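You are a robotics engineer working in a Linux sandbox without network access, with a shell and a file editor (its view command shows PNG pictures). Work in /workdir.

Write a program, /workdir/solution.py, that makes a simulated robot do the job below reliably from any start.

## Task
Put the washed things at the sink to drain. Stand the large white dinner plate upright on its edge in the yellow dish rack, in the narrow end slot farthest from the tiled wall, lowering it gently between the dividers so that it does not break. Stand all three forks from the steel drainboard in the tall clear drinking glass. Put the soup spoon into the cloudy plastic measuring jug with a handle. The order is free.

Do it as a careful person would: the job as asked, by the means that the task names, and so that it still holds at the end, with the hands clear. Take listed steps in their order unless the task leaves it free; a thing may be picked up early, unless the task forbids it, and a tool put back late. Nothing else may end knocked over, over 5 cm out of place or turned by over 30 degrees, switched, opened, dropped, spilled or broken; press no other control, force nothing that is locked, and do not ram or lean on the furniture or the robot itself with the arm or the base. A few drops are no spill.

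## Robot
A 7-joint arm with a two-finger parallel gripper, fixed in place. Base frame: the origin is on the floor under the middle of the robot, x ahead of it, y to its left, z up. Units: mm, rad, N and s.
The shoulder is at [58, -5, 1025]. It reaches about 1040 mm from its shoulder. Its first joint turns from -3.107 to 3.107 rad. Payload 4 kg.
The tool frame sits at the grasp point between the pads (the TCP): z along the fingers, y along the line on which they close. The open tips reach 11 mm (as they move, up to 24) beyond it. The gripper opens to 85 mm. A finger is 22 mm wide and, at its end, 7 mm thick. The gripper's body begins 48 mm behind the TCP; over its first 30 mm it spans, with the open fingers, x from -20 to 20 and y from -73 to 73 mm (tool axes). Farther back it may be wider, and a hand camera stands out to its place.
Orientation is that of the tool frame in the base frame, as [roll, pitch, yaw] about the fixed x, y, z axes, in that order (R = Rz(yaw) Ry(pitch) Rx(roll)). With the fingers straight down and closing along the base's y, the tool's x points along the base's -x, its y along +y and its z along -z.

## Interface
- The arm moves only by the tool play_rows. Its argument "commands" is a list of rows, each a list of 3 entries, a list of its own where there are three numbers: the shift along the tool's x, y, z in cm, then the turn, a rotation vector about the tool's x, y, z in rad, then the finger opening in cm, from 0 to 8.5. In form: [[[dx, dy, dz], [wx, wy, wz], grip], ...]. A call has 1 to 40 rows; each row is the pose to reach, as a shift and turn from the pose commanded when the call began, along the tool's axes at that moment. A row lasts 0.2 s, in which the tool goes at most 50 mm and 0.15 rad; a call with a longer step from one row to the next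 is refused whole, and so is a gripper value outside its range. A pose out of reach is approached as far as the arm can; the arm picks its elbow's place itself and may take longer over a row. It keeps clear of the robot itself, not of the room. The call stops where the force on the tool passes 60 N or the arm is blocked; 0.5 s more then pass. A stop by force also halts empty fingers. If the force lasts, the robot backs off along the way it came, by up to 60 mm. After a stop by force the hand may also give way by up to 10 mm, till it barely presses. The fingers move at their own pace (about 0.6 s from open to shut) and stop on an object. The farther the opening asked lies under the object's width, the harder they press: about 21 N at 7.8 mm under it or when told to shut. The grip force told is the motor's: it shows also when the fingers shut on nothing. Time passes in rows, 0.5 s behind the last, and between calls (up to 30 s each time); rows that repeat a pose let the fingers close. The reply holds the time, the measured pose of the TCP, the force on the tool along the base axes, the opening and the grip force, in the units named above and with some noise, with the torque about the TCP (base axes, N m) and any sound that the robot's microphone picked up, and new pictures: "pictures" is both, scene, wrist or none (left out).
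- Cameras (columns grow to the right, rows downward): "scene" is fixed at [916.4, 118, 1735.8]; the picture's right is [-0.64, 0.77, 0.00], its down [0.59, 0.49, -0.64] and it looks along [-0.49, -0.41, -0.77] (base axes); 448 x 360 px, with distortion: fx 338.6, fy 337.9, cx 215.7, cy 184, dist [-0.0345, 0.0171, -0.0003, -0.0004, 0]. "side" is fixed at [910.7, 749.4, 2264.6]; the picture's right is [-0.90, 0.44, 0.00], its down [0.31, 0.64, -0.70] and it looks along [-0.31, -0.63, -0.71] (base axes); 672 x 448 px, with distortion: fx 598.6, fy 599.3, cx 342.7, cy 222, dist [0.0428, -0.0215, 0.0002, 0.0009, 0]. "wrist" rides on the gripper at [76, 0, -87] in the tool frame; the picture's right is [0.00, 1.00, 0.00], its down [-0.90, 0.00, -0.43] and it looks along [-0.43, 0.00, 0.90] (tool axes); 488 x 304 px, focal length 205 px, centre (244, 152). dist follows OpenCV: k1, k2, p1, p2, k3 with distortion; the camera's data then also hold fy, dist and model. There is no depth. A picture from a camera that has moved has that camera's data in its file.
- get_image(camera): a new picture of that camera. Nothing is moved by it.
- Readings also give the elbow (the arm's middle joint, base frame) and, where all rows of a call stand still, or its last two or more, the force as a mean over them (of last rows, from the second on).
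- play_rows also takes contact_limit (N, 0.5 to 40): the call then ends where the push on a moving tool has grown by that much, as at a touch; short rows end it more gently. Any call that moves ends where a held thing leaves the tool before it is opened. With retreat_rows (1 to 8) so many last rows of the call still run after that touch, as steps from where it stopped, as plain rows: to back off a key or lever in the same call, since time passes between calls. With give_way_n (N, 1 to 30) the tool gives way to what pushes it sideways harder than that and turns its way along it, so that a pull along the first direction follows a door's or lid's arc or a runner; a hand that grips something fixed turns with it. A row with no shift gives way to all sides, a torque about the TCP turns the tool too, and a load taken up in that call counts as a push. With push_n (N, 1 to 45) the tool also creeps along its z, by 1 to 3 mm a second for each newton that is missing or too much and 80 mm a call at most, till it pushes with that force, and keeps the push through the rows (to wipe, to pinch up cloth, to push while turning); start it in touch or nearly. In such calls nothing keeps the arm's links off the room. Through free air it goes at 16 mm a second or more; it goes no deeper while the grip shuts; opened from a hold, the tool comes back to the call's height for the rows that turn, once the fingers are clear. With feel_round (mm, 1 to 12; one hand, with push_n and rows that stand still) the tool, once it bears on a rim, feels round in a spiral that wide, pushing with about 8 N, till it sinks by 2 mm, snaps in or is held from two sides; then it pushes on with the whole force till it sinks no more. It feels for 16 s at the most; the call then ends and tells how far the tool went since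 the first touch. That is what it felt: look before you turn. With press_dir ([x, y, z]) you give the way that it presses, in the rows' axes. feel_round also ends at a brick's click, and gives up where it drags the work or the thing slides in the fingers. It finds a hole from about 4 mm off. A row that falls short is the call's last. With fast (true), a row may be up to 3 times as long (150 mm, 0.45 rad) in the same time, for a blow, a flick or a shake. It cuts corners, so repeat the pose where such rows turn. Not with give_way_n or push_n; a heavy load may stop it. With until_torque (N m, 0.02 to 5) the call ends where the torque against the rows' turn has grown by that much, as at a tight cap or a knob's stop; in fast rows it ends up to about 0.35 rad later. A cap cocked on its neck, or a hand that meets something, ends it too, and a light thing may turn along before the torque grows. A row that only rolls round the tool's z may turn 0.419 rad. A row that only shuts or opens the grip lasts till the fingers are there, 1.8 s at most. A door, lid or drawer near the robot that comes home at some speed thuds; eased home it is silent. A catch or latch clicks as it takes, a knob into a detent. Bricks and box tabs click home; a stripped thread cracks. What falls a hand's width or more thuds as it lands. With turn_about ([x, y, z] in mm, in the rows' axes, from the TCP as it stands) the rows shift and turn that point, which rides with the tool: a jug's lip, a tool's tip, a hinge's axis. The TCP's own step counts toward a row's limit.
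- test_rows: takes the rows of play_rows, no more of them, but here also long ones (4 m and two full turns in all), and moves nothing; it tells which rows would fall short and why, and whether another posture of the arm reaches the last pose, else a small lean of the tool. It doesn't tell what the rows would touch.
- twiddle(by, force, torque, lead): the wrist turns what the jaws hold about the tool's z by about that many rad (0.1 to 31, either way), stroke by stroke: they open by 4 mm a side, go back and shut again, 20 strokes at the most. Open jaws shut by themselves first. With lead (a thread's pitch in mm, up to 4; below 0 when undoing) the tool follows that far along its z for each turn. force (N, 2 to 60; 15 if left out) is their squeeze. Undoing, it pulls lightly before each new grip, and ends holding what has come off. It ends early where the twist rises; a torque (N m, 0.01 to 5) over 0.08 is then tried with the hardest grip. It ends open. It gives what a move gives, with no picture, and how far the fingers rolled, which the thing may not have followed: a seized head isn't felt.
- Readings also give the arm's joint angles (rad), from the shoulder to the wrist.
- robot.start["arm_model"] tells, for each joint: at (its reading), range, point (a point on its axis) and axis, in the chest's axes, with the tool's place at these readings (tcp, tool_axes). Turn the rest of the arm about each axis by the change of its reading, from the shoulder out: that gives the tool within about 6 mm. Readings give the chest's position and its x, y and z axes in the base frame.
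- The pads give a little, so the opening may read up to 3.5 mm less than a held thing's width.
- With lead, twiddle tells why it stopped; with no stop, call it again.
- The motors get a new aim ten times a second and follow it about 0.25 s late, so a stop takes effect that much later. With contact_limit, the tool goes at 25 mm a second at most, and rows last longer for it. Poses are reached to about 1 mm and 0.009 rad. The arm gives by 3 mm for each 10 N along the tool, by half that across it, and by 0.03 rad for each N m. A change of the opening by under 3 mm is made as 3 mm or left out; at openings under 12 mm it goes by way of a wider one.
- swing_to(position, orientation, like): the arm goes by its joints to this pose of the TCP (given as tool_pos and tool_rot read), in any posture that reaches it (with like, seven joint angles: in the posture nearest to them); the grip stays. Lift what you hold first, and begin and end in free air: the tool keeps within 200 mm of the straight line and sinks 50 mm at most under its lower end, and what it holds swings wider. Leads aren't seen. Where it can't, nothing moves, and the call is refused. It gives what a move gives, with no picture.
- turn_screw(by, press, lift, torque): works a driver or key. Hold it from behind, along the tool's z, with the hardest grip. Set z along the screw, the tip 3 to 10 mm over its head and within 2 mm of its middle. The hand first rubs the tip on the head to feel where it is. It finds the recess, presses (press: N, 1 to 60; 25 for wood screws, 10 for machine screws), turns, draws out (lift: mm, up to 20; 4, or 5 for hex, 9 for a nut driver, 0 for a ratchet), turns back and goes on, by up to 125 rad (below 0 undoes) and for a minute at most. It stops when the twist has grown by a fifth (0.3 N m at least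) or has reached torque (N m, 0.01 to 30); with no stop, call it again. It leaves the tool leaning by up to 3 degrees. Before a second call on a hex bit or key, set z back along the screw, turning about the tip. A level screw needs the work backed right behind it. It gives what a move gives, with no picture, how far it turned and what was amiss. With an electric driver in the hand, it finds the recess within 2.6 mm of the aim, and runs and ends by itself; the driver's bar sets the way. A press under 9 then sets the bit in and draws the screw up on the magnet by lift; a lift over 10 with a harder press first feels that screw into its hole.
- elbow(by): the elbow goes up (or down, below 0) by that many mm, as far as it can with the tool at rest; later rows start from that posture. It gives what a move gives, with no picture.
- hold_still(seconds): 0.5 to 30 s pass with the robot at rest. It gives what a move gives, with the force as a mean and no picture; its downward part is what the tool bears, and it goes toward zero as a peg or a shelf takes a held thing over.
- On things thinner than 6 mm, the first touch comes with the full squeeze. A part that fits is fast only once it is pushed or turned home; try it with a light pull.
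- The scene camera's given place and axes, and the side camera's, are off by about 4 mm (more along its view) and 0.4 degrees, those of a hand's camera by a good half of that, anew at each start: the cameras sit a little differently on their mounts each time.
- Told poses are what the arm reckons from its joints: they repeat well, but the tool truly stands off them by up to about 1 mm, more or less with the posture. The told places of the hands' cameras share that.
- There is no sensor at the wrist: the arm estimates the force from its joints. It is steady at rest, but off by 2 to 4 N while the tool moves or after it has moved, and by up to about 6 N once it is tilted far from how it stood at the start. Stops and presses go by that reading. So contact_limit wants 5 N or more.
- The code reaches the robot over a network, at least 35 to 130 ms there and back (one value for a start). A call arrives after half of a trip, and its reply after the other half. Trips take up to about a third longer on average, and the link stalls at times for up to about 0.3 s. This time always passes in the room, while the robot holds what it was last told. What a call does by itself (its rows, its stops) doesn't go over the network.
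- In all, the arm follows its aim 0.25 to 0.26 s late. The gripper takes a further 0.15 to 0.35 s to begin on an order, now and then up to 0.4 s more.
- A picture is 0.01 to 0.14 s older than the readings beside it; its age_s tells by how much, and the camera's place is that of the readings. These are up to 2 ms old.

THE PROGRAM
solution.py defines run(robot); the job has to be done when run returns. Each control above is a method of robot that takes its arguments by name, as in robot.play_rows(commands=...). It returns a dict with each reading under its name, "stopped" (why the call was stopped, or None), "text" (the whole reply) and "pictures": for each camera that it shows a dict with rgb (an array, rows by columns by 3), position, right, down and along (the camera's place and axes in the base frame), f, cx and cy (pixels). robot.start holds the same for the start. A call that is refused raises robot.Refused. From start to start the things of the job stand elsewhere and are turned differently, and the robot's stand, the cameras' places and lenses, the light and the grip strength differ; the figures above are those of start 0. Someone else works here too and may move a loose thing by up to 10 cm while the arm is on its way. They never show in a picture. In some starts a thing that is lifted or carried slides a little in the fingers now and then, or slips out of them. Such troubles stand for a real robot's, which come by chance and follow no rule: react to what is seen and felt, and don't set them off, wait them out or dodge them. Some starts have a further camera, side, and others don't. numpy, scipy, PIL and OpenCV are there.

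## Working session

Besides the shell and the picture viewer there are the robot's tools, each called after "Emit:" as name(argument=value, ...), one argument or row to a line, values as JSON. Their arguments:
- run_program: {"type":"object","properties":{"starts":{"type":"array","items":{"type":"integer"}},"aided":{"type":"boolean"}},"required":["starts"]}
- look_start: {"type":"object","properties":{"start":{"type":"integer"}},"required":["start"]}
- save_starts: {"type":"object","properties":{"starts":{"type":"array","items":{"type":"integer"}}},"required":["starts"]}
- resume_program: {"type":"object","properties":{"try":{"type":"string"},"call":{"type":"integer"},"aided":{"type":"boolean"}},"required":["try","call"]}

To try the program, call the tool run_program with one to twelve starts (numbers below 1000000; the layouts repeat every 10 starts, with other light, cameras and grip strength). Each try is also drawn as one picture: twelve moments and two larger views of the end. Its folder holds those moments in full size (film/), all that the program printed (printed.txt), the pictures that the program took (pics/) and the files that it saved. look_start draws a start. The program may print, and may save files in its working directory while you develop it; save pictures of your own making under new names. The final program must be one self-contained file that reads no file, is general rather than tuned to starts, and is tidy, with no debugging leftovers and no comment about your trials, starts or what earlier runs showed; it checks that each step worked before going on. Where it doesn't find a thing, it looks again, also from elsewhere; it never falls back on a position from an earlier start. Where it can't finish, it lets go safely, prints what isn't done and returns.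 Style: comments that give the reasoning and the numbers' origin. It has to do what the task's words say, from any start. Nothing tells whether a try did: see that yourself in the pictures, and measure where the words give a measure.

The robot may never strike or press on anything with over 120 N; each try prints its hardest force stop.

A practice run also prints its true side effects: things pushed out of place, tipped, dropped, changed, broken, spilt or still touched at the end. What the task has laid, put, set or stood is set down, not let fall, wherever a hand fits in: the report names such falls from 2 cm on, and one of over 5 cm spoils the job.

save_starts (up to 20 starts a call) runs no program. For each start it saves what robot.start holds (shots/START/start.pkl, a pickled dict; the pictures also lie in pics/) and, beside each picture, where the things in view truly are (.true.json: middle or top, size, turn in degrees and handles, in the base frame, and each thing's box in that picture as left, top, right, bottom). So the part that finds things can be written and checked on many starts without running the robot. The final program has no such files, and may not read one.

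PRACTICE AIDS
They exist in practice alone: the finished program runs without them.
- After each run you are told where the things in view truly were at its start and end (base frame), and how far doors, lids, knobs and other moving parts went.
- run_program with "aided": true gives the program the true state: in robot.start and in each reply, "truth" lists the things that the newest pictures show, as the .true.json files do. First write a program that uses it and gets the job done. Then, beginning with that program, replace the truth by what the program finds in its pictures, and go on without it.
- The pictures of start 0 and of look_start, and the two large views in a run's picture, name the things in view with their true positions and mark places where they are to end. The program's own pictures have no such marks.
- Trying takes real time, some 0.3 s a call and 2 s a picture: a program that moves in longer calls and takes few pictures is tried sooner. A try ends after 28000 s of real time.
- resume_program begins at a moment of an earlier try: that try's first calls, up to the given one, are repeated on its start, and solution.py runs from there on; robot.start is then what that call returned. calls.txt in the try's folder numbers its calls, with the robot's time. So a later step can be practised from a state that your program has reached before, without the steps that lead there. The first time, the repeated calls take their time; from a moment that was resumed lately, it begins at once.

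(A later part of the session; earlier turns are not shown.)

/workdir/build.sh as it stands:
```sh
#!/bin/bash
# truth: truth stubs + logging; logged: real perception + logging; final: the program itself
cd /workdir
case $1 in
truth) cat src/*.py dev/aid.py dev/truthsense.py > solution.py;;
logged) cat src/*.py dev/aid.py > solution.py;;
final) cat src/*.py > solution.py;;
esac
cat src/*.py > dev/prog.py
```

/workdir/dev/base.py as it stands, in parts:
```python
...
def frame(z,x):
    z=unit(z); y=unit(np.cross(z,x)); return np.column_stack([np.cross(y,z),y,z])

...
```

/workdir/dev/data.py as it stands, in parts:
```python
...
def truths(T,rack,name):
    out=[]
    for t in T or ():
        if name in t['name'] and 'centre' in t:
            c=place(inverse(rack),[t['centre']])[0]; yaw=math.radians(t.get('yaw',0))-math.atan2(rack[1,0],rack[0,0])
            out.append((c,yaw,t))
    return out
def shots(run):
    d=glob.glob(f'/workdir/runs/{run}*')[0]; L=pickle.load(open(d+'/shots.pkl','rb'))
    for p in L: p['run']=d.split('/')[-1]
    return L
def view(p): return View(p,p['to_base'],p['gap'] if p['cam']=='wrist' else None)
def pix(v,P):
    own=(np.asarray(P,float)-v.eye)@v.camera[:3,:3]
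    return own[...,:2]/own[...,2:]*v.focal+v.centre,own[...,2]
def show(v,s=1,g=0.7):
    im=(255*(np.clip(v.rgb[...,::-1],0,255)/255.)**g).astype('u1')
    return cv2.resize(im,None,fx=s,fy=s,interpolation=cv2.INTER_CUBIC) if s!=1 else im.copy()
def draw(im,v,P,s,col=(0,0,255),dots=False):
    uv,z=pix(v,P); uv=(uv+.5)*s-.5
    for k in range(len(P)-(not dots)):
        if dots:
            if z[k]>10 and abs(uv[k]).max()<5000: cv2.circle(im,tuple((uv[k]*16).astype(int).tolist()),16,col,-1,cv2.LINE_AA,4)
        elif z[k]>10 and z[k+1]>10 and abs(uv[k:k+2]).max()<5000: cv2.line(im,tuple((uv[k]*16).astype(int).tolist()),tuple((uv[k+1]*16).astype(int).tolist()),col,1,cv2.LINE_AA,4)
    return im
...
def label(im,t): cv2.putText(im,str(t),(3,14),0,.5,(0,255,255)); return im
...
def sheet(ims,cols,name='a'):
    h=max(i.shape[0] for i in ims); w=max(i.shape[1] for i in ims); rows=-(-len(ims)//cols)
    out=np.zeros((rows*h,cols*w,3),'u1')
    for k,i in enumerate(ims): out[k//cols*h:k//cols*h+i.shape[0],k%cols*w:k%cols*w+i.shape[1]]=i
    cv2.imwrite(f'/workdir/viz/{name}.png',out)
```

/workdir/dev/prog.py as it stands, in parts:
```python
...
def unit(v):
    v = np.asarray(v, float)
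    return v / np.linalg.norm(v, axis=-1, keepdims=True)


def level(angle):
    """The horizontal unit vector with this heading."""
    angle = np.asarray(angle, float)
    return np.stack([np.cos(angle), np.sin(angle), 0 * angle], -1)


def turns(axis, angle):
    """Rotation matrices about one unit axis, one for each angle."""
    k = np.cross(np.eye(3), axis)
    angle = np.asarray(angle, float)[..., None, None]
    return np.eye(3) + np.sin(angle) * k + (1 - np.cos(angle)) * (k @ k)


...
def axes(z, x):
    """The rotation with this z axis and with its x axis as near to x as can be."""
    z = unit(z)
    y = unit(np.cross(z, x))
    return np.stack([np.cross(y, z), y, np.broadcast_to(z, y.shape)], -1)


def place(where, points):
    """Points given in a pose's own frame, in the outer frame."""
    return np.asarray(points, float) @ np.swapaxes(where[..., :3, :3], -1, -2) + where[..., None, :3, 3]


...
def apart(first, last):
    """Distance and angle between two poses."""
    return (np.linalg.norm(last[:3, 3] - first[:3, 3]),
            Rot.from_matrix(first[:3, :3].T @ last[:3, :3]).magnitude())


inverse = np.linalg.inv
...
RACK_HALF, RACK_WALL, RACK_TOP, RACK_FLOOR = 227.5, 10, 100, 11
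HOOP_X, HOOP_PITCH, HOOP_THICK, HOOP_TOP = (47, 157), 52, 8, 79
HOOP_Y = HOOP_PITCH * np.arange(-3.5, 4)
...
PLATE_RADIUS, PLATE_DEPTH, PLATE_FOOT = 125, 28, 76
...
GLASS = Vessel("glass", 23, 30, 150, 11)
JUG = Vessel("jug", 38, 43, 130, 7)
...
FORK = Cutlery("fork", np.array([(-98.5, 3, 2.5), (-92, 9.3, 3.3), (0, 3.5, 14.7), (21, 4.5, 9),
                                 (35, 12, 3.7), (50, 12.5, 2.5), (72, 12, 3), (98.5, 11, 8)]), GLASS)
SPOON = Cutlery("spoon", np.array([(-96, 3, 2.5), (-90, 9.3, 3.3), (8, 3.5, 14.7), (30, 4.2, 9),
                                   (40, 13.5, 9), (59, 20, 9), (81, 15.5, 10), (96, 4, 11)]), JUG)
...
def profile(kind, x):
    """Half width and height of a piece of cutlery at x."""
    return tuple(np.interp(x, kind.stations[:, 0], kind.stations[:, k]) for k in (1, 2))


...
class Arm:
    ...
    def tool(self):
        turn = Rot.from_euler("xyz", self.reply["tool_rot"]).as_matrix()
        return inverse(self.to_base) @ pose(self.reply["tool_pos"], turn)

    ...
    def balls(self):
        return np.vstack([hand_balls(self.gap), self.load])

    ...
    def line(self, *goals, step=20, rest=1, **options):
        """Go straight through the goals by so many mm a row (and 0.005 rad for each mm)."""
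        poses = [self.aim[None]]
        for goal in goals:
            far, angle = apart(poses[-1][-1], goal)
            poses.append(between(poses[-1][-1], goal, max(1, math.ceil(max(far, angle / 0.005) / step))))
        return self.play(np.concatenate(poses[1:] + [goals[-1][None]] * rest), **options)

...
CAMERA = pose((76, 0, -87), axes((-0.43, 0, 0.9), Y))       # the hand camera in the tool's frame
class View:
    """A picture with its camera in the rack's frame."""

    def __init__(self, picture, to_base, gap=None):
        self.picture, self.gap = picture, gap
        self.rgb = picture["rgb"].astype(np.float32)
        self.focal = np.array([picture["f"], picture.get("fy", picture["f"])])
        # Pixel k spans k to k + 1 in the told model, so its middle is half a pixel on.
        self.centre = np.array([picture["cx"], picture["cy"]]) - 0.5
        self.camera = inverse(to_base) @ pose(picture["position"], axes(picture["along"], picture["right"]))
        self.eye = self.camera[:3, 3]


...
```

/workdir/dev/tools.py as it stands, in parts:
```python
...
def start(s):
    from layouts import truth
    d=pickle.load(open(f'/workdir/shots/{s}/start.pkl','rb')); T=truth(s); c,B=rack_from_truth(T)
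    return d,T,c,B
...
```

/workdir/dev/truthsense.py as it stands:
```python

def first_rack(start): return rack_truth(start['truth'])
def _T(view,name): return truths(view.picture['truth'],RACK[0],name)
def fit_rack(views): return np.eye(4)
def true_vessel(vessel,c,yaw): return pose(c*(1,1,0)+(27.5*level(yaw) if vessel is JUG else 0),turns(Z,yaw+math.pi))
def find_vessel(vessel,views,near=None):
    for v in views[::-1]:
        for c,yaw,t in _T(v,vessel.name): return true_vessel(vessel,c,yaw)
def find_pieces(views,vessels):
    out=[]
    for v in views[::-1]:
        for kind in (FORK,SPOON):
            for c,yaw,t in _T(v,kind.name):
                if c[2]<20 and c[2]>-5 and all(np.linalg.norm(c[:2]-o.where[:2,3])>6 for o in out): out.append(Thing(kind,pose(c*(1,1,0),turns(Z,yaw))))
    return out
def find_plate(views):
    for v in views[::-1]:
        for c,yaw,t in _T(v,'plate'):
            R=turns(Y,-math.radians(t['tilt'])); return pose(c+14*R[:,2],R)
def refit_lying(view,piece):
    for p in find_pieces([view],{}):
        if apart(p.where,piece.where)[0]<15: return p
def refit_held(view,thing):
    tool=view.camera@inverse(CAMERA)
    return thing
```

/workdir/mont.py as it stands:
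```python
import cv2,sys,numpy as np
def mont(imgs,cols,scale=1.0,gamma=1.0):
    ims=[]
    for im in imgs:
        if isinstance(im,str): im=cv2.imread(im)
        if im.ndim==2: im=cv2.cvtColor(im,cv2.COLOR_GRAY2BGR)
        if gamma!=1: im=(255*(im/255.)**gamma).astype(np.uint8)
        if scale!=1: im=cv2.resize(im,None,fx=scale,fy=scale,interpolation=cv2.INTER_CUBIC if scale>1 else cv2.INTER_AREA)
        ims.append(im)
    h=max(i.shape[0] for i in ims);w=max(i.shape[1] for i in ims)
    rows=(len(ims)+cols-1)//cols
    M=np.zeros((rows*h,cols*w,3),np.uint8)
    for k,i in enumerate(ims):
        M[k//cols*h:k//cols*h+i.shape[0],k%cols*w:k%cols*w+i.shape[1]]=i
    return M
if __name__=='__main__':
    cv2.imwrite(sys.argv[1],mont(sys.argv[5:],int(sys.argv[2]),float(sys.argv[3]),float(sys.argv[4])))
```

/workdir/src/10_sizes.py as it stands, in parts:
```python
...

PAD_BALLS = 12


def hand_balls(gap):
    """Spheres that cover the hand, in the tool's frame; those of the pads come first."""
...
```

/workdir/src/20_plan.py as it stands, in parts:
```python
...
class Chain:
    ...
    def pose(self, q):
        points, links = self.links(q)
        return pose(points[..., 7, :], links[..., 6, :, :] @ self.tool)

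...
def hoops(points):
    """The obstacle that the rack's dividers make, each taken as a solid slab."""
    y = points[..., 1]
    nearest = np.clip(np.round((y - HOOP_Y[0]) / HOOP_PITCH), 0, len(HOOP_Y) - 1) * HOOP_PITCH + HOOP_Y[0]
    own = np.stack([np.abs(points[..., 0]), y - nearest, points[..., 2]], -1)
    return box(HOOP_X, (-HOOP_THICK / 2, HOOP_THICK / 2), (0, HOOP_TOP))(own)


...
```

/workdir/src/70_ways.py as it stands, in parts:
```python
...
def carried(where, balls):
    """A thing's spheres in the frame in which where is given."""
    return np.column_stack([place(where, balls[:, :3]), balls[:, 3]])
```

View /workdir/viz/a.png

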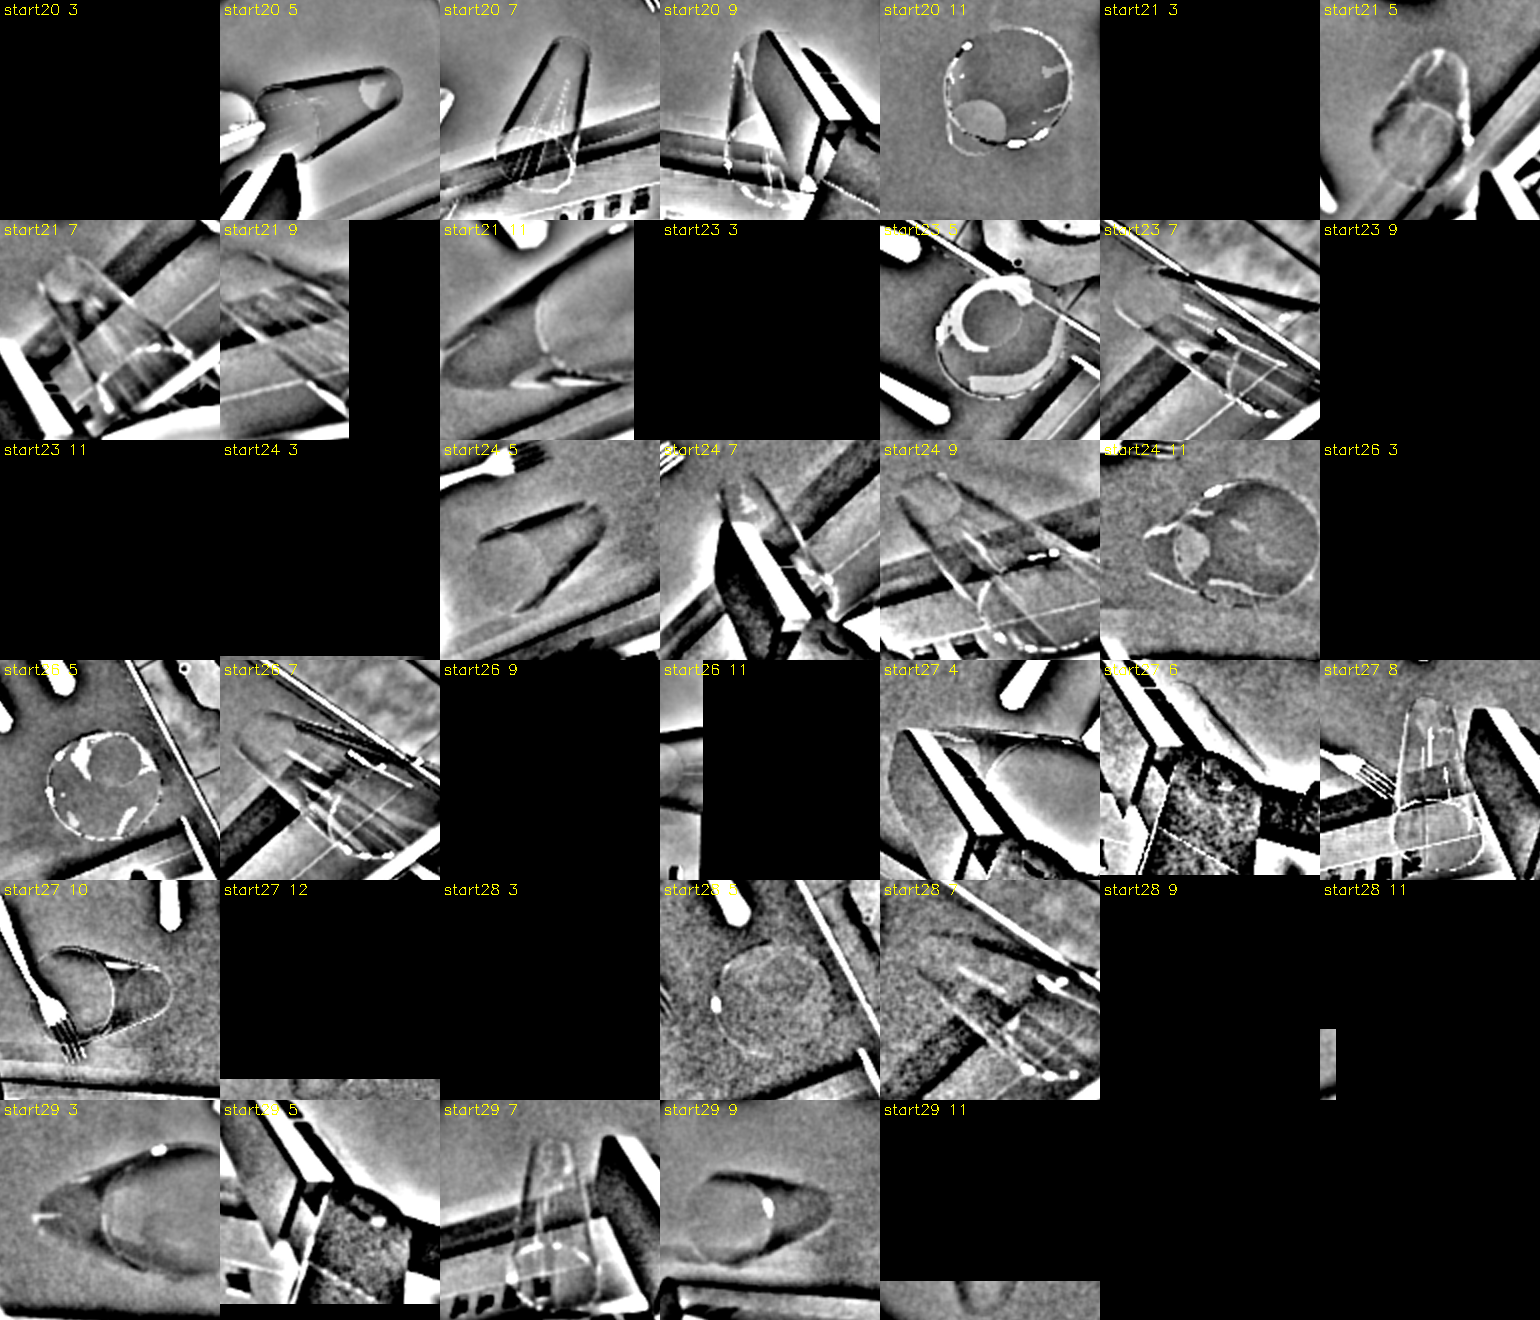

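```bash
cd /workdir && cat > t.py <<'EOF'
import sys; sys.path.insert(0,'dev')
from data import *
ims=[]
L=[p for p in shots('010_start26') if p['tag']!='survey']
L=[p for p in L if 'rack' not in p['tag']]
print([(p['call'],p['tag']) for p in L])
for p in L[:10]+L[-10:]: ims.append(label(cv2.resize(show(view(p),1,0.8),None,fx=.8,fy=.8,interpolation=cv2.INTER_AREA),p['tag']+' '+str(p['call'])))
sheet(ims,4)
EOF
python t.py
```

```text
[(14, 'take'), (16, 'take'), (20, 'take'), (23, 'check_seat'), (26, 'stow/peer'), (29, 'stow/check_seat'), (31, 'stow'), (33, 'stow'), (36, 'stow'), (39, 'stow'), (44, 'take'), (46, 'take'), (50, 'take'), (53, 'check_seat'), (56, 'stow/peer'), (59, 'stow/check_seat'), (61, 'stow'), (63, 'stow'), (66, 'stow'), (69, 'stow'), (74, 'take'), (76, 'take'), (80, 'take'), (83, 'check_seat'), (86, 'stow/peer'), (90, 'stow/check_seat'), (92, 'stow'), (94, 'stow'), (97, 'stow'), (100, 'stow'), (105, 'take'), (107, 'take'), (111, 'take'), (122, 'take'), (124, 'take'), (128, 'take'), (131, 'check_seat'), (134, 'stow/peer'), (137, 'stow/check_seat'), (139, 'stow'), (141, 'stow'), (144, 'stow'), (147, 'stow')]
```

View /workdir/viz/a.png

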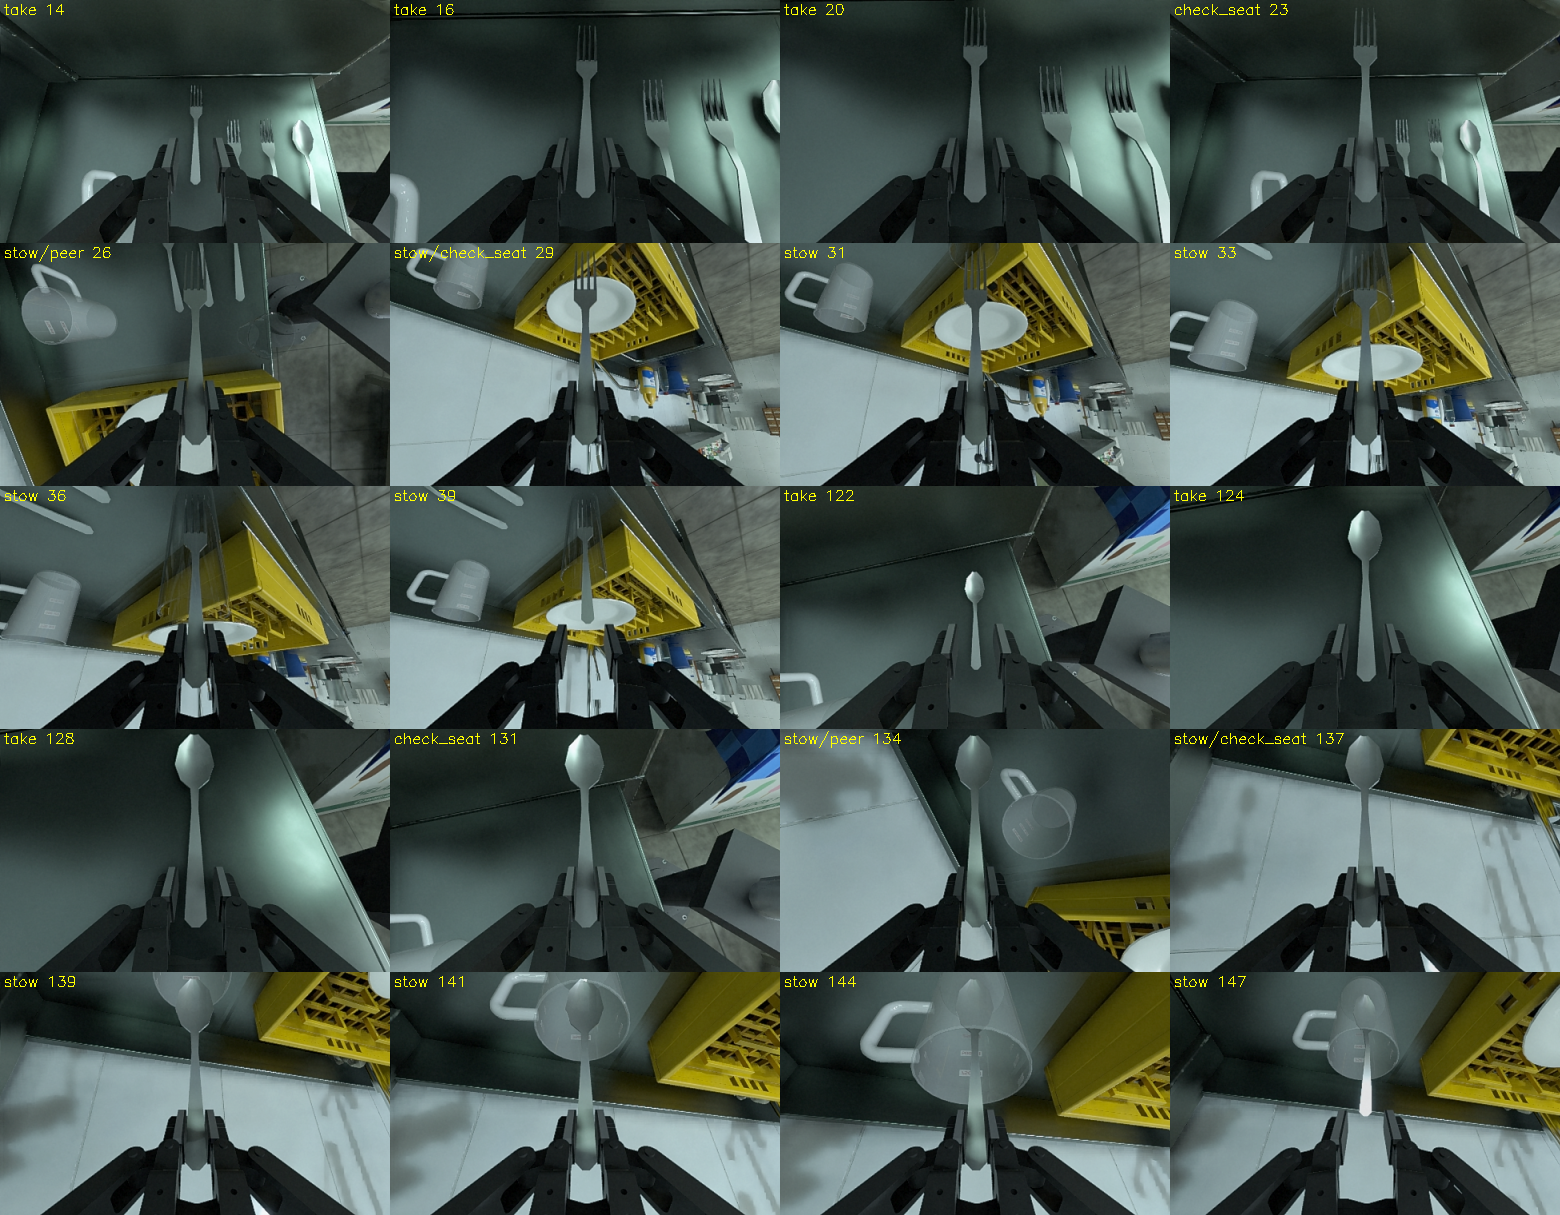

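```bash
cd /workdir
cat > t.py <<'EOF'
import sys; sys.path.insert(0,'dev')
from data import *
ims=[]
def flat(v,where,kind,s=7):
    xs=np.arange(-108,108,1/s); ys=np.arange(-26,26,1/s)
    xx,yy=np.meshgrid(xs,ys); P=np.stack([xx,yy,profile(kind,xx)[1]],-1)
    uv=pix(v,place(where,P.reshape(-1,3)))[0].reshape(P.shape[:2]+(2,)).astype('f4')
    im=cv2.remap(show(v,1,.7),uv[...,0],uv[...,1],cv2.INTER_CUBIC)
    for x in range(-100,101,10): cv2.line(im,(int((x+108)*s),0),(int((x+108)*s),12 if x%50 else 30),(0,255,255))
    st=kind.stations
    for sg in (1,-1): cv2.polylines(im,[np.column_stack([(st[:,0]+108)*s,(sg*st[:,1]+26)*s]).astype('i4')],False,(0,0,255),1)
    return im
for r,calls in (('010_start26',(16,124)),('010_start27',None)):
    for p in shots(r):
        if p['tag']=='take' and (calls is None and len(ims)<4 and 35<(inverse(p['to_base'])@pose(p['tool_pos']))[2,3]<60 or calls and p['call'] in calls):
            v=view(p); tool=v.camera@inverse(CAMERA)
            k,w=min(p['pieces'],key=lambda a:np.linalg.norm(a[1][:3,3]-tool[:3,3]-60*unit(tool[:3,2]*(1,1,0))))
            ims.append(label(flat(v,w,FORK if k=='fork' else SPOON),r+' '+str(p['call'])))
sheet(ims,1)
p=shots('010_start26')[0]; print({k:v for k,v in p.items() if k not in('rgb','truth')})
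st=pickle.load(open('shots/0/start.pkl','rb')); print({k:v for k,v in st['pictures']['scene'].items() if k!='rgb'})
EOF
python t.py
```

```text
{'position': array([ 450.5, -125.9, 1250. ]), 'right': array([-0.2468,  0.9321, -0.2651]), 'down': array([0.7864, 0.3525, 0.5072]), 'along': array([ 0.5663, -0.0833, -0.82  ]), 'f': 204.9, 'cx': 244.0, 'cy': 152.0, 'age_s': 0.09, 'cam': 'wrist', 'gap': 85.0, 'call': 3, 'tool_pos': [537.1, -124.7, 1174.5], 'tool_rot': [-2.871, 0.105, -2.853], 'tag': 'survey', 'to_base': array([[  -0.70710678,    0.70710678,    0.        ,  690.02581515],
       [  -0.70710678,   -0.70710678,    0.        , -155.02581515],
       [   0.        ,    0.        ,    1.        ,  850.        ],
       [   0.        ,    0.        ,    0.        ,    1.        ]]), 'held': None, 'stowed': {'glass': 0, 'jug': 0}, 'vessels': {}, 'pieces': [], 'plate': None, 'run': '010_start26'}
{'position': array([ 916.4,  118. , 1735.8]), 'right': array([-0.6391,  0.7692,  0.    ]), 'down': array([ 0.5937,  0.4933, -0.6358]), 'along': array([-0.489 , -0.4063, -0.7719]), 'f': 338.6, 'cx': 215.7, 'cy': 184.0, 'fy': 337.9, 'dist': array([-0.0345,  0.0171, -0.0003, -0.0004,  0.    ]), 'model': 'radial', 'age_s': 0.039}
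```

View /workdir/viz/a.png

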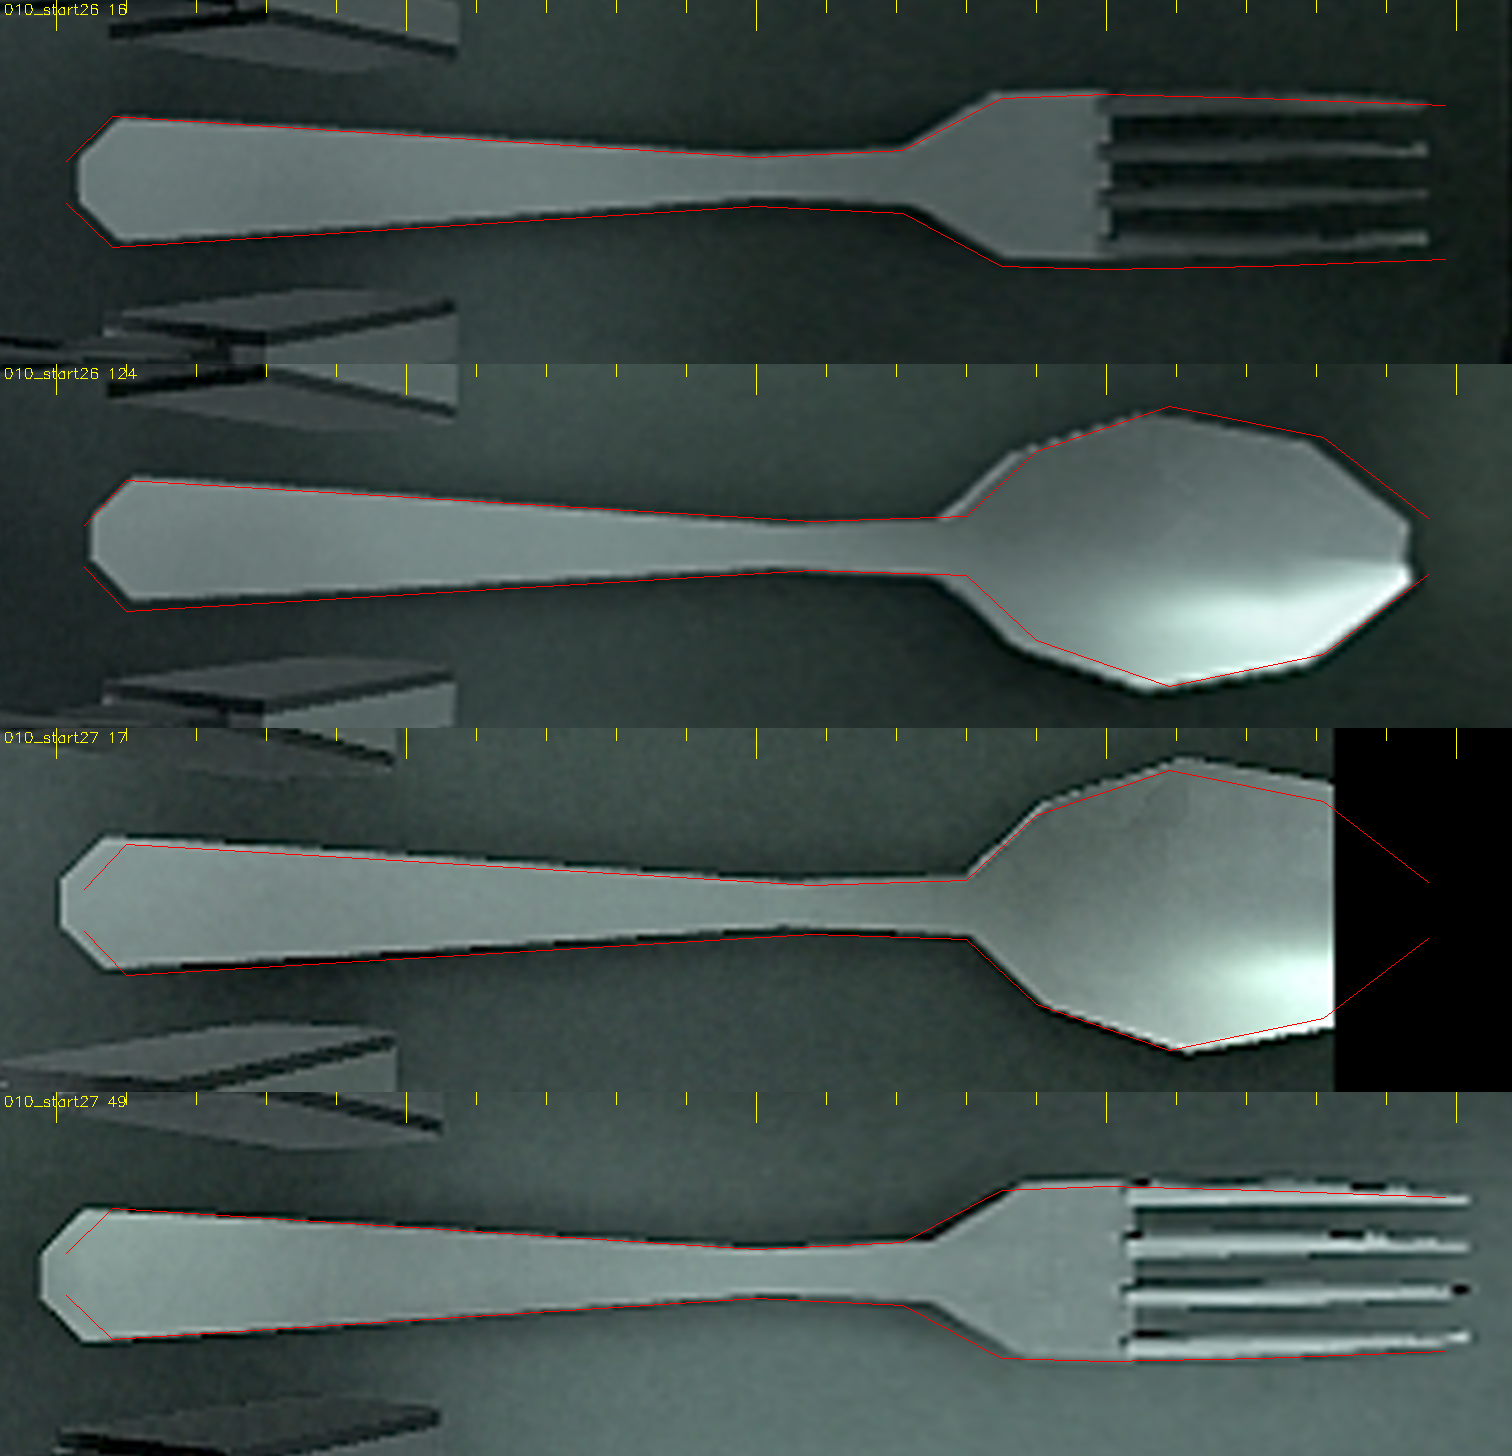

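```bash
cd /workdir && cat > src/40_view.py <<'EOF'
# --------------------------------------------------------------------------
# Pictures
# --------------------------------------------------------------------------

CAMERA = pose((76, 0, -87), axes((-0.43, 0, 0.9), Y))       # the hand camera in the tool's frame


def blur(image, sigma):
    return cv2.GaussianBlur(image, (0, 0), sigma)


def sample(image, pixels):
    """An image's values between its pixels; zero outside it."""
    flat = np.asarray(pixels, np.float32).reshape(-1, 2)
    rows = np.zeros((len(flat) // 1024 + 1, 1024, 2), np.float32)
    rows.reshape(-1, 2)[:len(flat)] = flat
    values = cv2.remap(image, rows, None, cv2.INTER_LINEAR).reshape((-1,) + image.shape[2:])
    return values[:len(flat)].reshape(pixels.shape[:-1] + image.shape[2:])


def edge_field(rgb):
    """For each pixel, how clear an edge it lies on and which way that runs.

    Steel and glass show now brighter and now darker than their ground, so the field
    holds the gradient with its angle doubled: a step either way and a thin line all
    count alike. It is scaled by the gradients nearby and by the grain, so that a faint
    edge on a smooth ground counts nearly as much as a strong one."""
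    image = blur(np.sqrt(rgb + 4), 0.6)
    across, down = (cv2.Scharr(image, -1, *order) for order in ((1, 0), (0, 1)))
    parts = np.stack([across ** 2 - down ** 2, 2 * across * down, across ** 2 + down ** 2], -1).sum(2)
    parts = blur(parts, 0.7)
    grain = np.percentile(parts[..., 2], 25)
    return 1.4 * parts[..., :2] / (parts[..., 2] + blur(parts[..., 2], 3) + 2 * grain + 1e-3)[..., None]


class View:
    """A picture with its camera in the rack's frame."""

    def __init__(self, picture, to_base, gap=None):
        self.picture, self.gap = picture, gap
        self.rgb = picture["rgb"].astype(np.float32)
        self.focal = np.array([picture["f"], picture.get("fy", picture["f"])])
        # Pixel k spans k to k + 1 in the told model, so its middle is half a pixel on.
        self.centre = np.array([picture["cx"], picture["cy"]]) - 0.5
        self.dist = picture.get("dist")
        self.camera = inverse(to_base) @ pose(picture["position"], axes(picture["along"], picture["right"]))
        self.edges = edge_field(self.rgb)
        self.clear = np.zeros(self.rgb.shape[:2], np.float32)       # 1 where nothing known hides the view
        self.clear[2:-2, 2:-2] = 1
        if gap is not None:
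            self.hide(carried(self.tool, hand_balls(gap)[:FINGER_BALLS]))

    @property
    def eye(self):
        return self.camera[:3, 3]

    @property
    def tool(self):
        return self.camera @ inverse(CAMERA)

    def pixels(self, points):
        own = (points - self.eye) @ self.camera[:3, :3]
        flat = own[..., :2] / np.maximum(own[..., 2:], 1e-3)
        if self.dist is not None:
            square = np.minimum((flat ** 2).sum(-1, keepdims=True), 2)
            flat = flat * (1 + square * (self.dist[0] + square * self.dist[1]))
        return np.clip(flat * self.focal + self.centre, -1e4, 1e4)

    def hide(self, balls):
        """Rule out what lies behind these spheres."""
        around = level(np.arange(12) * math.pi / 6)
        for ball in balls[(balls[:, :3] - self.eye) @ self.camera[:3, 2] > 2 * balls[:, 3]]:
            ring = ball[:3] + ball[3] * around @ axes(ball[:3] - self.eye, self.camera[:3, 0]).T
            cv2.fillConvexPoly(self.clear, np.round(self.pixels(ring)).astype(np.int32), 0)

    def evidence(self, points, tangents):
        """For points of an outline: how well an edge runs along it there, from -1 to 1
        (0 where it is hidden), and whether it is in view."""
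        pixels = self.pixels(points)
        dx, dy = np.moveaxis(self.pixels(points + tangents) - pixels, -1, 0)
        edges, clear = sample(self.edges, pixels), sample(self.clear, pixels)
        match = (edges[..., 0] * (dy ** 2 - dx ** 2) - edges[..., 1] * 2 * dx * dy) / (dx ** 2 + dy ** 2 + 1e-9)
        return match * clear, clear


EOF
python - <<'EOF'
import re
p='/workdir/src/10_sizes.py'; s=open(p).read()
s=s.replace("PAD_BALLS = 12\n","PAD_BALLS, FINGER_BALLS = 12, 32\n")
open(p,'w').write(s)
EOF
./build.sh truth
cat > t.py <<'EOF'
import sys; sys.path.insert(0,'dev')
from data import *
for r in ['008_start20','008_start21','010_start26','010_start27']:
    L=shots(r); print(r,{(t['name'],tuple(t['size'])) for p in L[:5] for t in p['truth'] if 'size' in t and any(k in t['name'] for k in('fork','spoon','plate','glass','jug'))})
ims=[]
for r in ['010_start26','010_start27','010_start28','010_start29']:
    L=shots(r); S5=[p for p in L if p['tag']=='survey'][:5]
    v=view(S5[1]); im=show(v,1,.6); im[v.clear==0]//=2; im[v.clear==0,2]+=60; ims.append(im)
    e=v.edges; hsv=np.stack([(np.arctan2(e[...,1],e[...,0])%(2*np.pi))*90/np.pi,255+0*e[...,0],np.clip(255*np.hypot(e[...,0],e[...,1]),0,255)],-1).astype('u1'); ims.append(cv2.cvtColor(hsv,cv2.COLOR_HSV2BGR))
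    e=np.mean([view(p).edges for p in S5],0); hsv=np.stack([(np.arctan2(e[...,1],e[...,0])%(2*np.pi))*90/np.pi,255+0*e[...,0],np.clip(255*np.hypot(e[...,0],e[...,1]),0,255)],-1).astype('u1'); ims.append(cv2.cvtColor(hsv,cv2.COLOR_HSV2BGR))
sheet(ims,3)
EOF
python t.py
```

```text
008_start20 {('soup spoon', (192.0, 40.0, 15.0)), ('tall glass', (60.0, 60.0, 150.0)), ('measuring jug', (141.0, 86.0, 130.0)), ('fork', (197.0, 25.0, 15.0)), ('dinner plate', (250.0, 238.0, 28.0))}
008_start21 {('soup spoon', (192.0, 40.0, 15.0)), ('tall glass', (60.0, 60.0, 150.0)), ('measuring jug', (141.0, 86.0, 130.0)), ('fork', (197.0, 25.0, 15.0)), ('dinner plate', (250.0, 238.0, 28.0))}
010_start26 {('soup spoon', (192.0, 40.0, 15.0)), ('tall glass', (60.0, 60.0, 150.0)), ('measuring jug', (141.0, 86.0, 130.0)), ('fork', (197.0, 25.0, 15.0)), ('dinner plate', (250.0, 238.0, 28.0))}
010_start27 {('soup spoon', (192.0, 40.0, 15.0)), ('tall glass', (60.0, 60.0, 150.0)), ('measuring jug', (141.0, 86.0, 130.0)), ('fork', (197.0, 25.0, 15.0)), ('dinner plate', (250.0, 238.0, 28.0))}
```

View /workdir/viz/a.png

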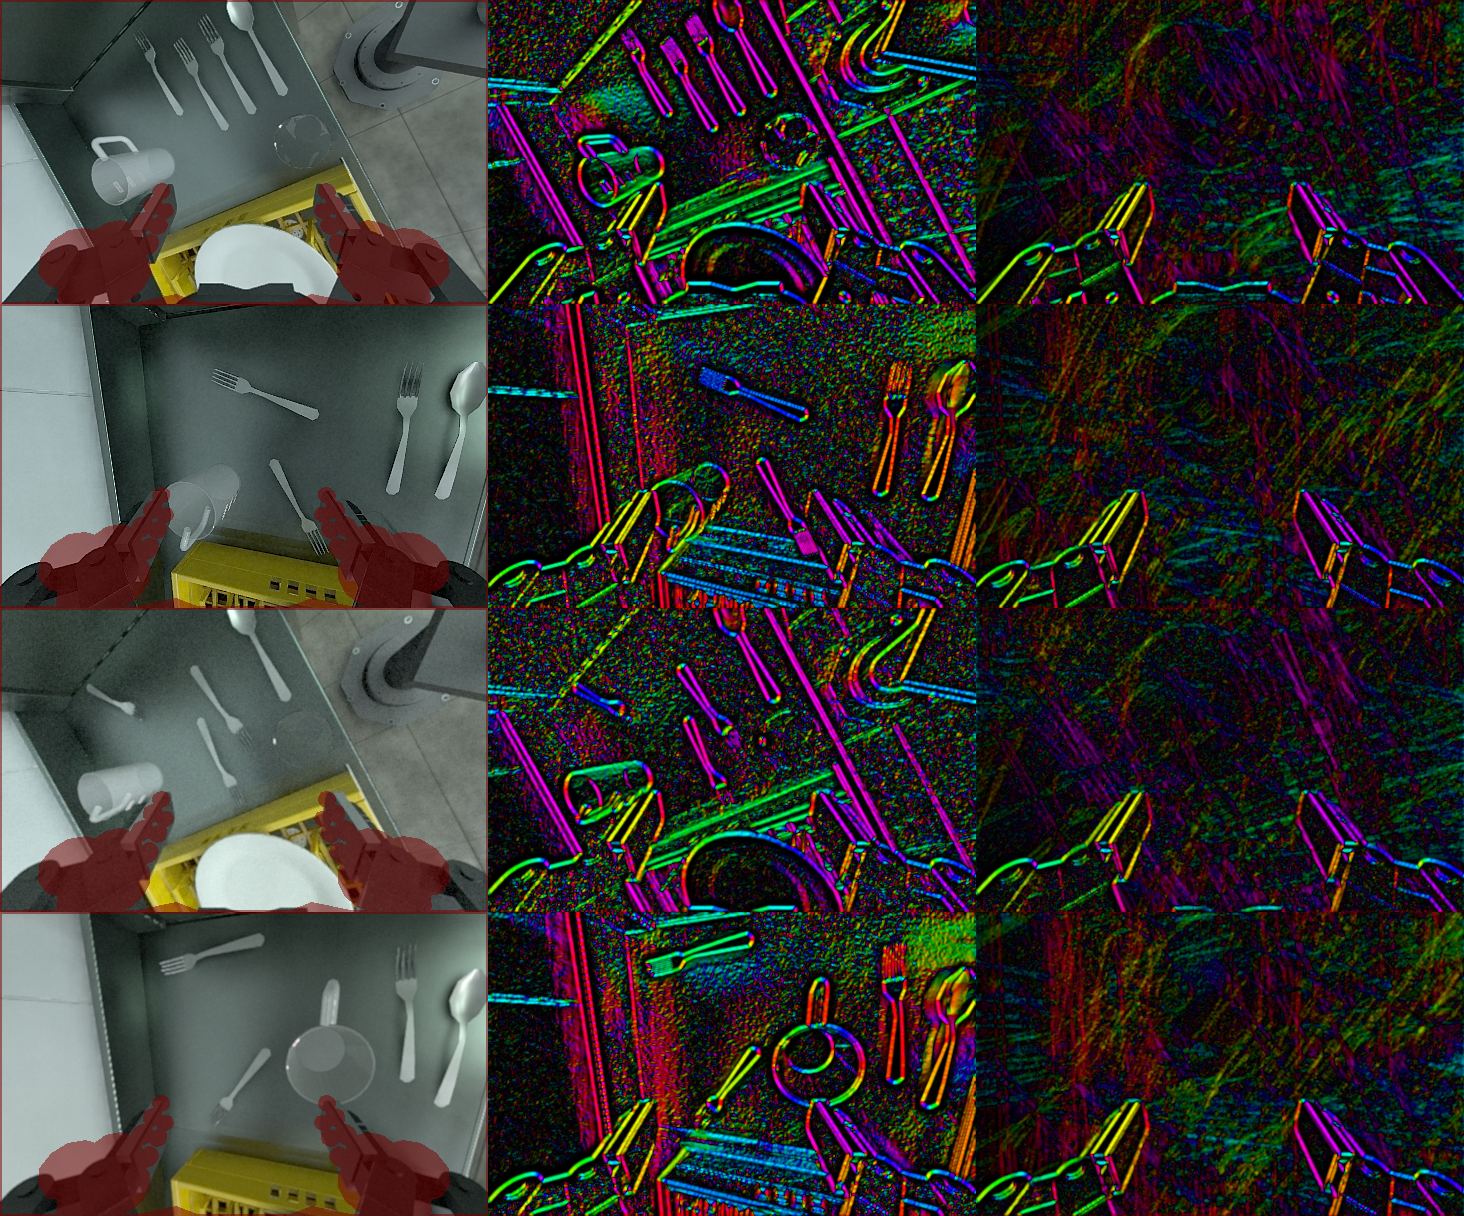

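```bash
cd /workdir && cat > src/50_fit.py <<'EOF'
# --------------------------------------------------------------------------
# Outlines, and fitting them to pictures
# --------------------------------------------------------------------------

def strokes(lines, step):
    """Points along polylines and the direction at each, as an array (2, points, 3). Even a
    short piece gets three points, since it is such ends that fix a long thing's place."""
    found = []
    for line in lines:
        line = np.asarray(line, float)
        for first, last in zip(line, line[1:]):
            count = max(3, round(np.linalg.norm(last - first) / step))
            found += [(first + (k + 0.5) / count * (last - first), unit(last - first)) for k in range(count)]
    return np.swapaxes(found, 0, 1)


def circle(radius, z, count):
    out = level(np.arange(count) * 2 * math.pi / count)
    return np.array([radius * out + z * Z, np.cross(Z, out)])


def cutlery_outline(kind):
    side = kind.stations
    lines = [np.vstack([side[::-1] * (1, -1, 1), side])]
    if kind is FORK:        # the inner tines, and the roots of the three slots
        lines += [[(x, y, profile(kind, x)[1]) for x in (52, 72, 97)] for y in (-3.4, 3.4)]
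        lines += [[(50, y - 2, 2.5), (50, y + 2, 2.5)] for y in (-6.8, 0, 6.8)]
    else:
        lines += [[side[-1], side[-1] * (1, -1, 1)]]
    return strokes(lines, 7)


def rack_outline():
    """The upper edges of the walls and of the hoops."""
    square = np.array([(1, 1), (-1, 1), (-1, -1), (1, -1), (1, 1)])
    lines = [np.column_stack([half * square, np.full(5, RACK_TOP)]) for half in (RACK_HALF, RACK_HALF - RACK_WALL)]
    lines += [[(side * x, y + face, HOOP_TOP) for x in HOOP_X]
              for side in (-1, 1) for y in HOOP_Y for face in (-HOOP_THICK / 2, HOOP_THICK / 2)]
    return strokes(lines, 20)


def rigid(outline):
    """A shape is a function that gives the outline at some poses as seen from an eye."""
    return lambda wheres, eye: (place(wheres, outline[0]), outline[1] @ np.swapaxes(wheres[..., :3, :3], -1, -2))


def vessel_shape(vessel):
    """The rim, the foot and the two lines at which the wall turns away from the eye."""
    rings = np.concatenate([circle(vessel.mouth - 0.7, vessel.height, 40), circle(vessel.foot, 2, 12)], 1)
    share = np.linspace(0.08, 0.92, 14)[:, None]

    def shape(wheres, eye):
        foot = wheres[..., :3, 3]
        off = eye - foot
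        wide = vessel.foot + (vessel.mouth - vessel.foot) * off[..., 2] / vessel.height
        half = np.arccos(np.minimum(wide / np.hypot(off[..., 0], off[..., 1]), 1))
        points, tangents = ([part] for part in rigid(rings)(wheres, eye))
        for side in (-1, 1):
            out = level(np.arctan2(off[..., 1], off[..., 0]) + side * half)[..., None, :]
            rise = (vessel.mouth - vessel.foot) * out + vessel.height * Z
            points.append(foot[..., None, :] + vessel.foot * out + share * rise)
            tangents.append(np.broadcast_to(unit(rise), points[-1].shape))
        return np.concatenate(points, -2), np.concatenate(tangents, -2)
    return shape


SHAPES = {"fork": rigid(cutlery_outline(FORK)), "spoon": rigid(cutlery_outline(SPOON)),
          "glass": vessel_shape(GLASS), "jug": vessel_shape(JUG),
          "plate": rigid(circle(PLATE_RADIUS, -1, 90)), "rack": rigid(rack_outline())}


def support(views, shape, wheres):
    """How much of a shape's outline the views show as edges, at each of some poses: about
    0.7 for a plain thing and 0 by chance. What is hardly in view can score only little."""
    total, seen = 0, 0
    for view in views:
        match, clear = view.evidence(*shape(wheres, view.eye))
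        total, seen = total + match.mean(-1), seen + clear.mean(-1)
    return total / (seen + 0.25)


def nudges(steps, count):
    """Small moves on a grid: steps holds one for each of x, y, z and the turns about them."""
    ticks = [np.linspace(-1, 1, count) * (count // 2) * step if step else [0] for step in steps]
    grid = np.array(list(itertools.product(*ticks)), float)
    return pose(grid[:, :3], Rot.from_rotvec(grid[:, 3:]).as_matrix())


def climb(score, where, steps, count=3):
    """The best pose near where, and its score: first from a grid of count steps along each
    of the pose's own axes, then by ever smaller steps."""
    for share in (1, 0.6, 0.6, 0.35, 0.35, 0.2, 0.1):
        tries = where @ nudges(share * np.array(steps), count)
        scores = score(tries)
        where, count = tries[np.argmax(scores)], 3
    return where, scores.max()


EOF
./build.sh truth
cat >> dev/data.py <<'EOF'
RUNS=[r.split('/')[-1] for r in sorted(glob.glob('/workdir/runs/0[01]*_start*')) if glob.glob(r+'/shots.pkl') and r.split('/')[-1]>='008' and not r.split('/')[-1].startswith('009')]
def true_things(L,rack):
    """true poses of resting things over these shots: name -> list of poses"""
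    out={}
    for p in L:
        for n in ('fork','spoon','glass','jug','plate'):
            for c,yaw,t in truths(p['truth'],rack,n):
                if n in('fork','spoon'):
                    if c[2]>20: continue
                    w=pose(c*(1,1,0),turns(Z,yaw))
                elif n=='glass': w=pose(c*(1,1,0))
                elif n=='jug': w=pose(c*(1,1,0)+27.5*level(yaw),turns(Z,yaw+math.pi))
                else:
                    R=turns(Y,-math.radians(t['tilt'])); w=pose(c+14*R[:,2],R)
                if all(apart(w,o)[0]>3 for o in out.get(n,[])): out.setdefault(n,[]).append(w)
    return out
EOF
cat > t.py <<'EOF'
import sys; sys.path.insert(0,'dev')
from data import *
out={}
for r in RUNS:
    L=shots(r); S5=[p for p in L if p['tag']=='survey'][:10]
    items=[]
    for p in S5:
        v=view(p); T=true_things([p],p['to_base'])
        items.append((v,v.camera.copy(),[(SHAPES[n],w) for n in('fork','spoon','jug') for w in T.get(n,[])]+[(SHAPES['rack'],np.eye(4))]))
    def one(d):
        tot=0
        for v,cam,things in items:
            v.camera=cam@d
            for sh,w in things: tot+=v.evidence(*sh(w,v.eye))[0].mean()
        return tot
    f=lambda x:-one(pose(x[:3],Rot.from_rotvec(x[3:]/300).as_matrix()))
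    best=None
    for x0 in ([0]*6,[0,0,4,0,0,0],[0,0,-4,0,0,0]):
        res=optimize.minimize(f,np.array(x0,float),method='Nelder-Mead',options=dict(initial_simplex=np.vstack([x0,x0+2*np.eye(6)]),xatol=.05,fatol=1e-3,maxfev=500))
        if best is None or res.fun<best.fun: best=res
    print(r,best.x[:3].round(1),np.degrees(best.x[3:]/300).round(2),round(-f(np.zeros(6)),2),round(-best.fun,2),flush=True); out[r]=best.x
pickle.dump(out,open('dev/mounts.pkl','wb'))
EOF
time python t.py
```

```text
008_start20 [-1.7  3.5 -2.7] [ 0.19  0.41 -0.2 ] 17.8 23.06
008_start21 [ 0.6  1.3 -3.1] [ 0.21  0.1  -0.1 ] 20.43 24.09
008_start22 [ 0.6 -0.2  7.9] [-0.03  0.4   0.15] 12.52 17.9
008_start23 [0.2 0.3 3.6] [-0.2  -0.22  0.02] 9.0 14.22
008_start24 [ 2.2  0.7 -0.1] [-0.26  0.25 -0.05] 9.86 14.77
008_start25 [1.6 2.6 1.4] [0.15 0.28 0.06] 8.64 11.43
010_start26 [ 0.1 -0.  -3.6] [0.08 0.13 0.09] 13.38 17.81
010_start27 [-1.6 -2.1  6.2] [-0.04  0.23  0.18] 16.89 22.94
010_start28 [-2.   3.6  6. ] [ 0.59 -0.13 -0.11] 10.59 17.63
010_start29 [-0.1  0.8  6.3] [0.36 0.15 0.13] 17.04 21.51
010_start30 [ 2.7  2.1 -1. ] [-0.11  0.08 -0.23] 13.49 21.11
010_start32 [-0.2  0.7 -3.2] [ 0.13 -0.17  0.05] 23.56 26.28
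010_start35 [-2.1 -1.8  3.5] [0.12 0.12 0.14] 15.29 17.67
real	0m45.224s
user	0m45.068s
sys	0m0.308s
```

```bash
cd /workdir && cat > t.py <<'EOF'
import sys; sys.path.insert(0,'dev')
from data import *
M=pickle.load(open('dev/mounts.pkl','rb'))
ims=[]
for r in ['008_start20','010_start26','010_start27','010_start29']:
    L=shots(r); S5=[p for p in L if p['tag']=='survey']
    v=view(S5[0]); tool=v.tool; x=M[r]; v.camera=CAMERA@pose(x[:3],Rot.from_rotvec(x[3:]/300).as_matrix())
    v.rgb=np.mean([p['rgb'] for p in S5],0); im=show(v,5,.5)
    for sd in (1,-1):
        for y in (42.5,49.5):
            draw(im,v,[(11,sd*y,-26.5),(11,sd*y,11),(-11,sd*y,11),(-11,sd*y,-26.5),(11,sd*y,-26.5)],5)
        for z in (11,-26.5): draw(im,v,[(11,sd*42.5,z),(11,sd*49.5,z)],5)
    ims.append(im[170*5:,90*5:400*5])
sheet(ims[1:3],1)
EOF
time python t.py
```

```text
real	0m1.276s
user	0m1.257s
sys	0m0.226s
```

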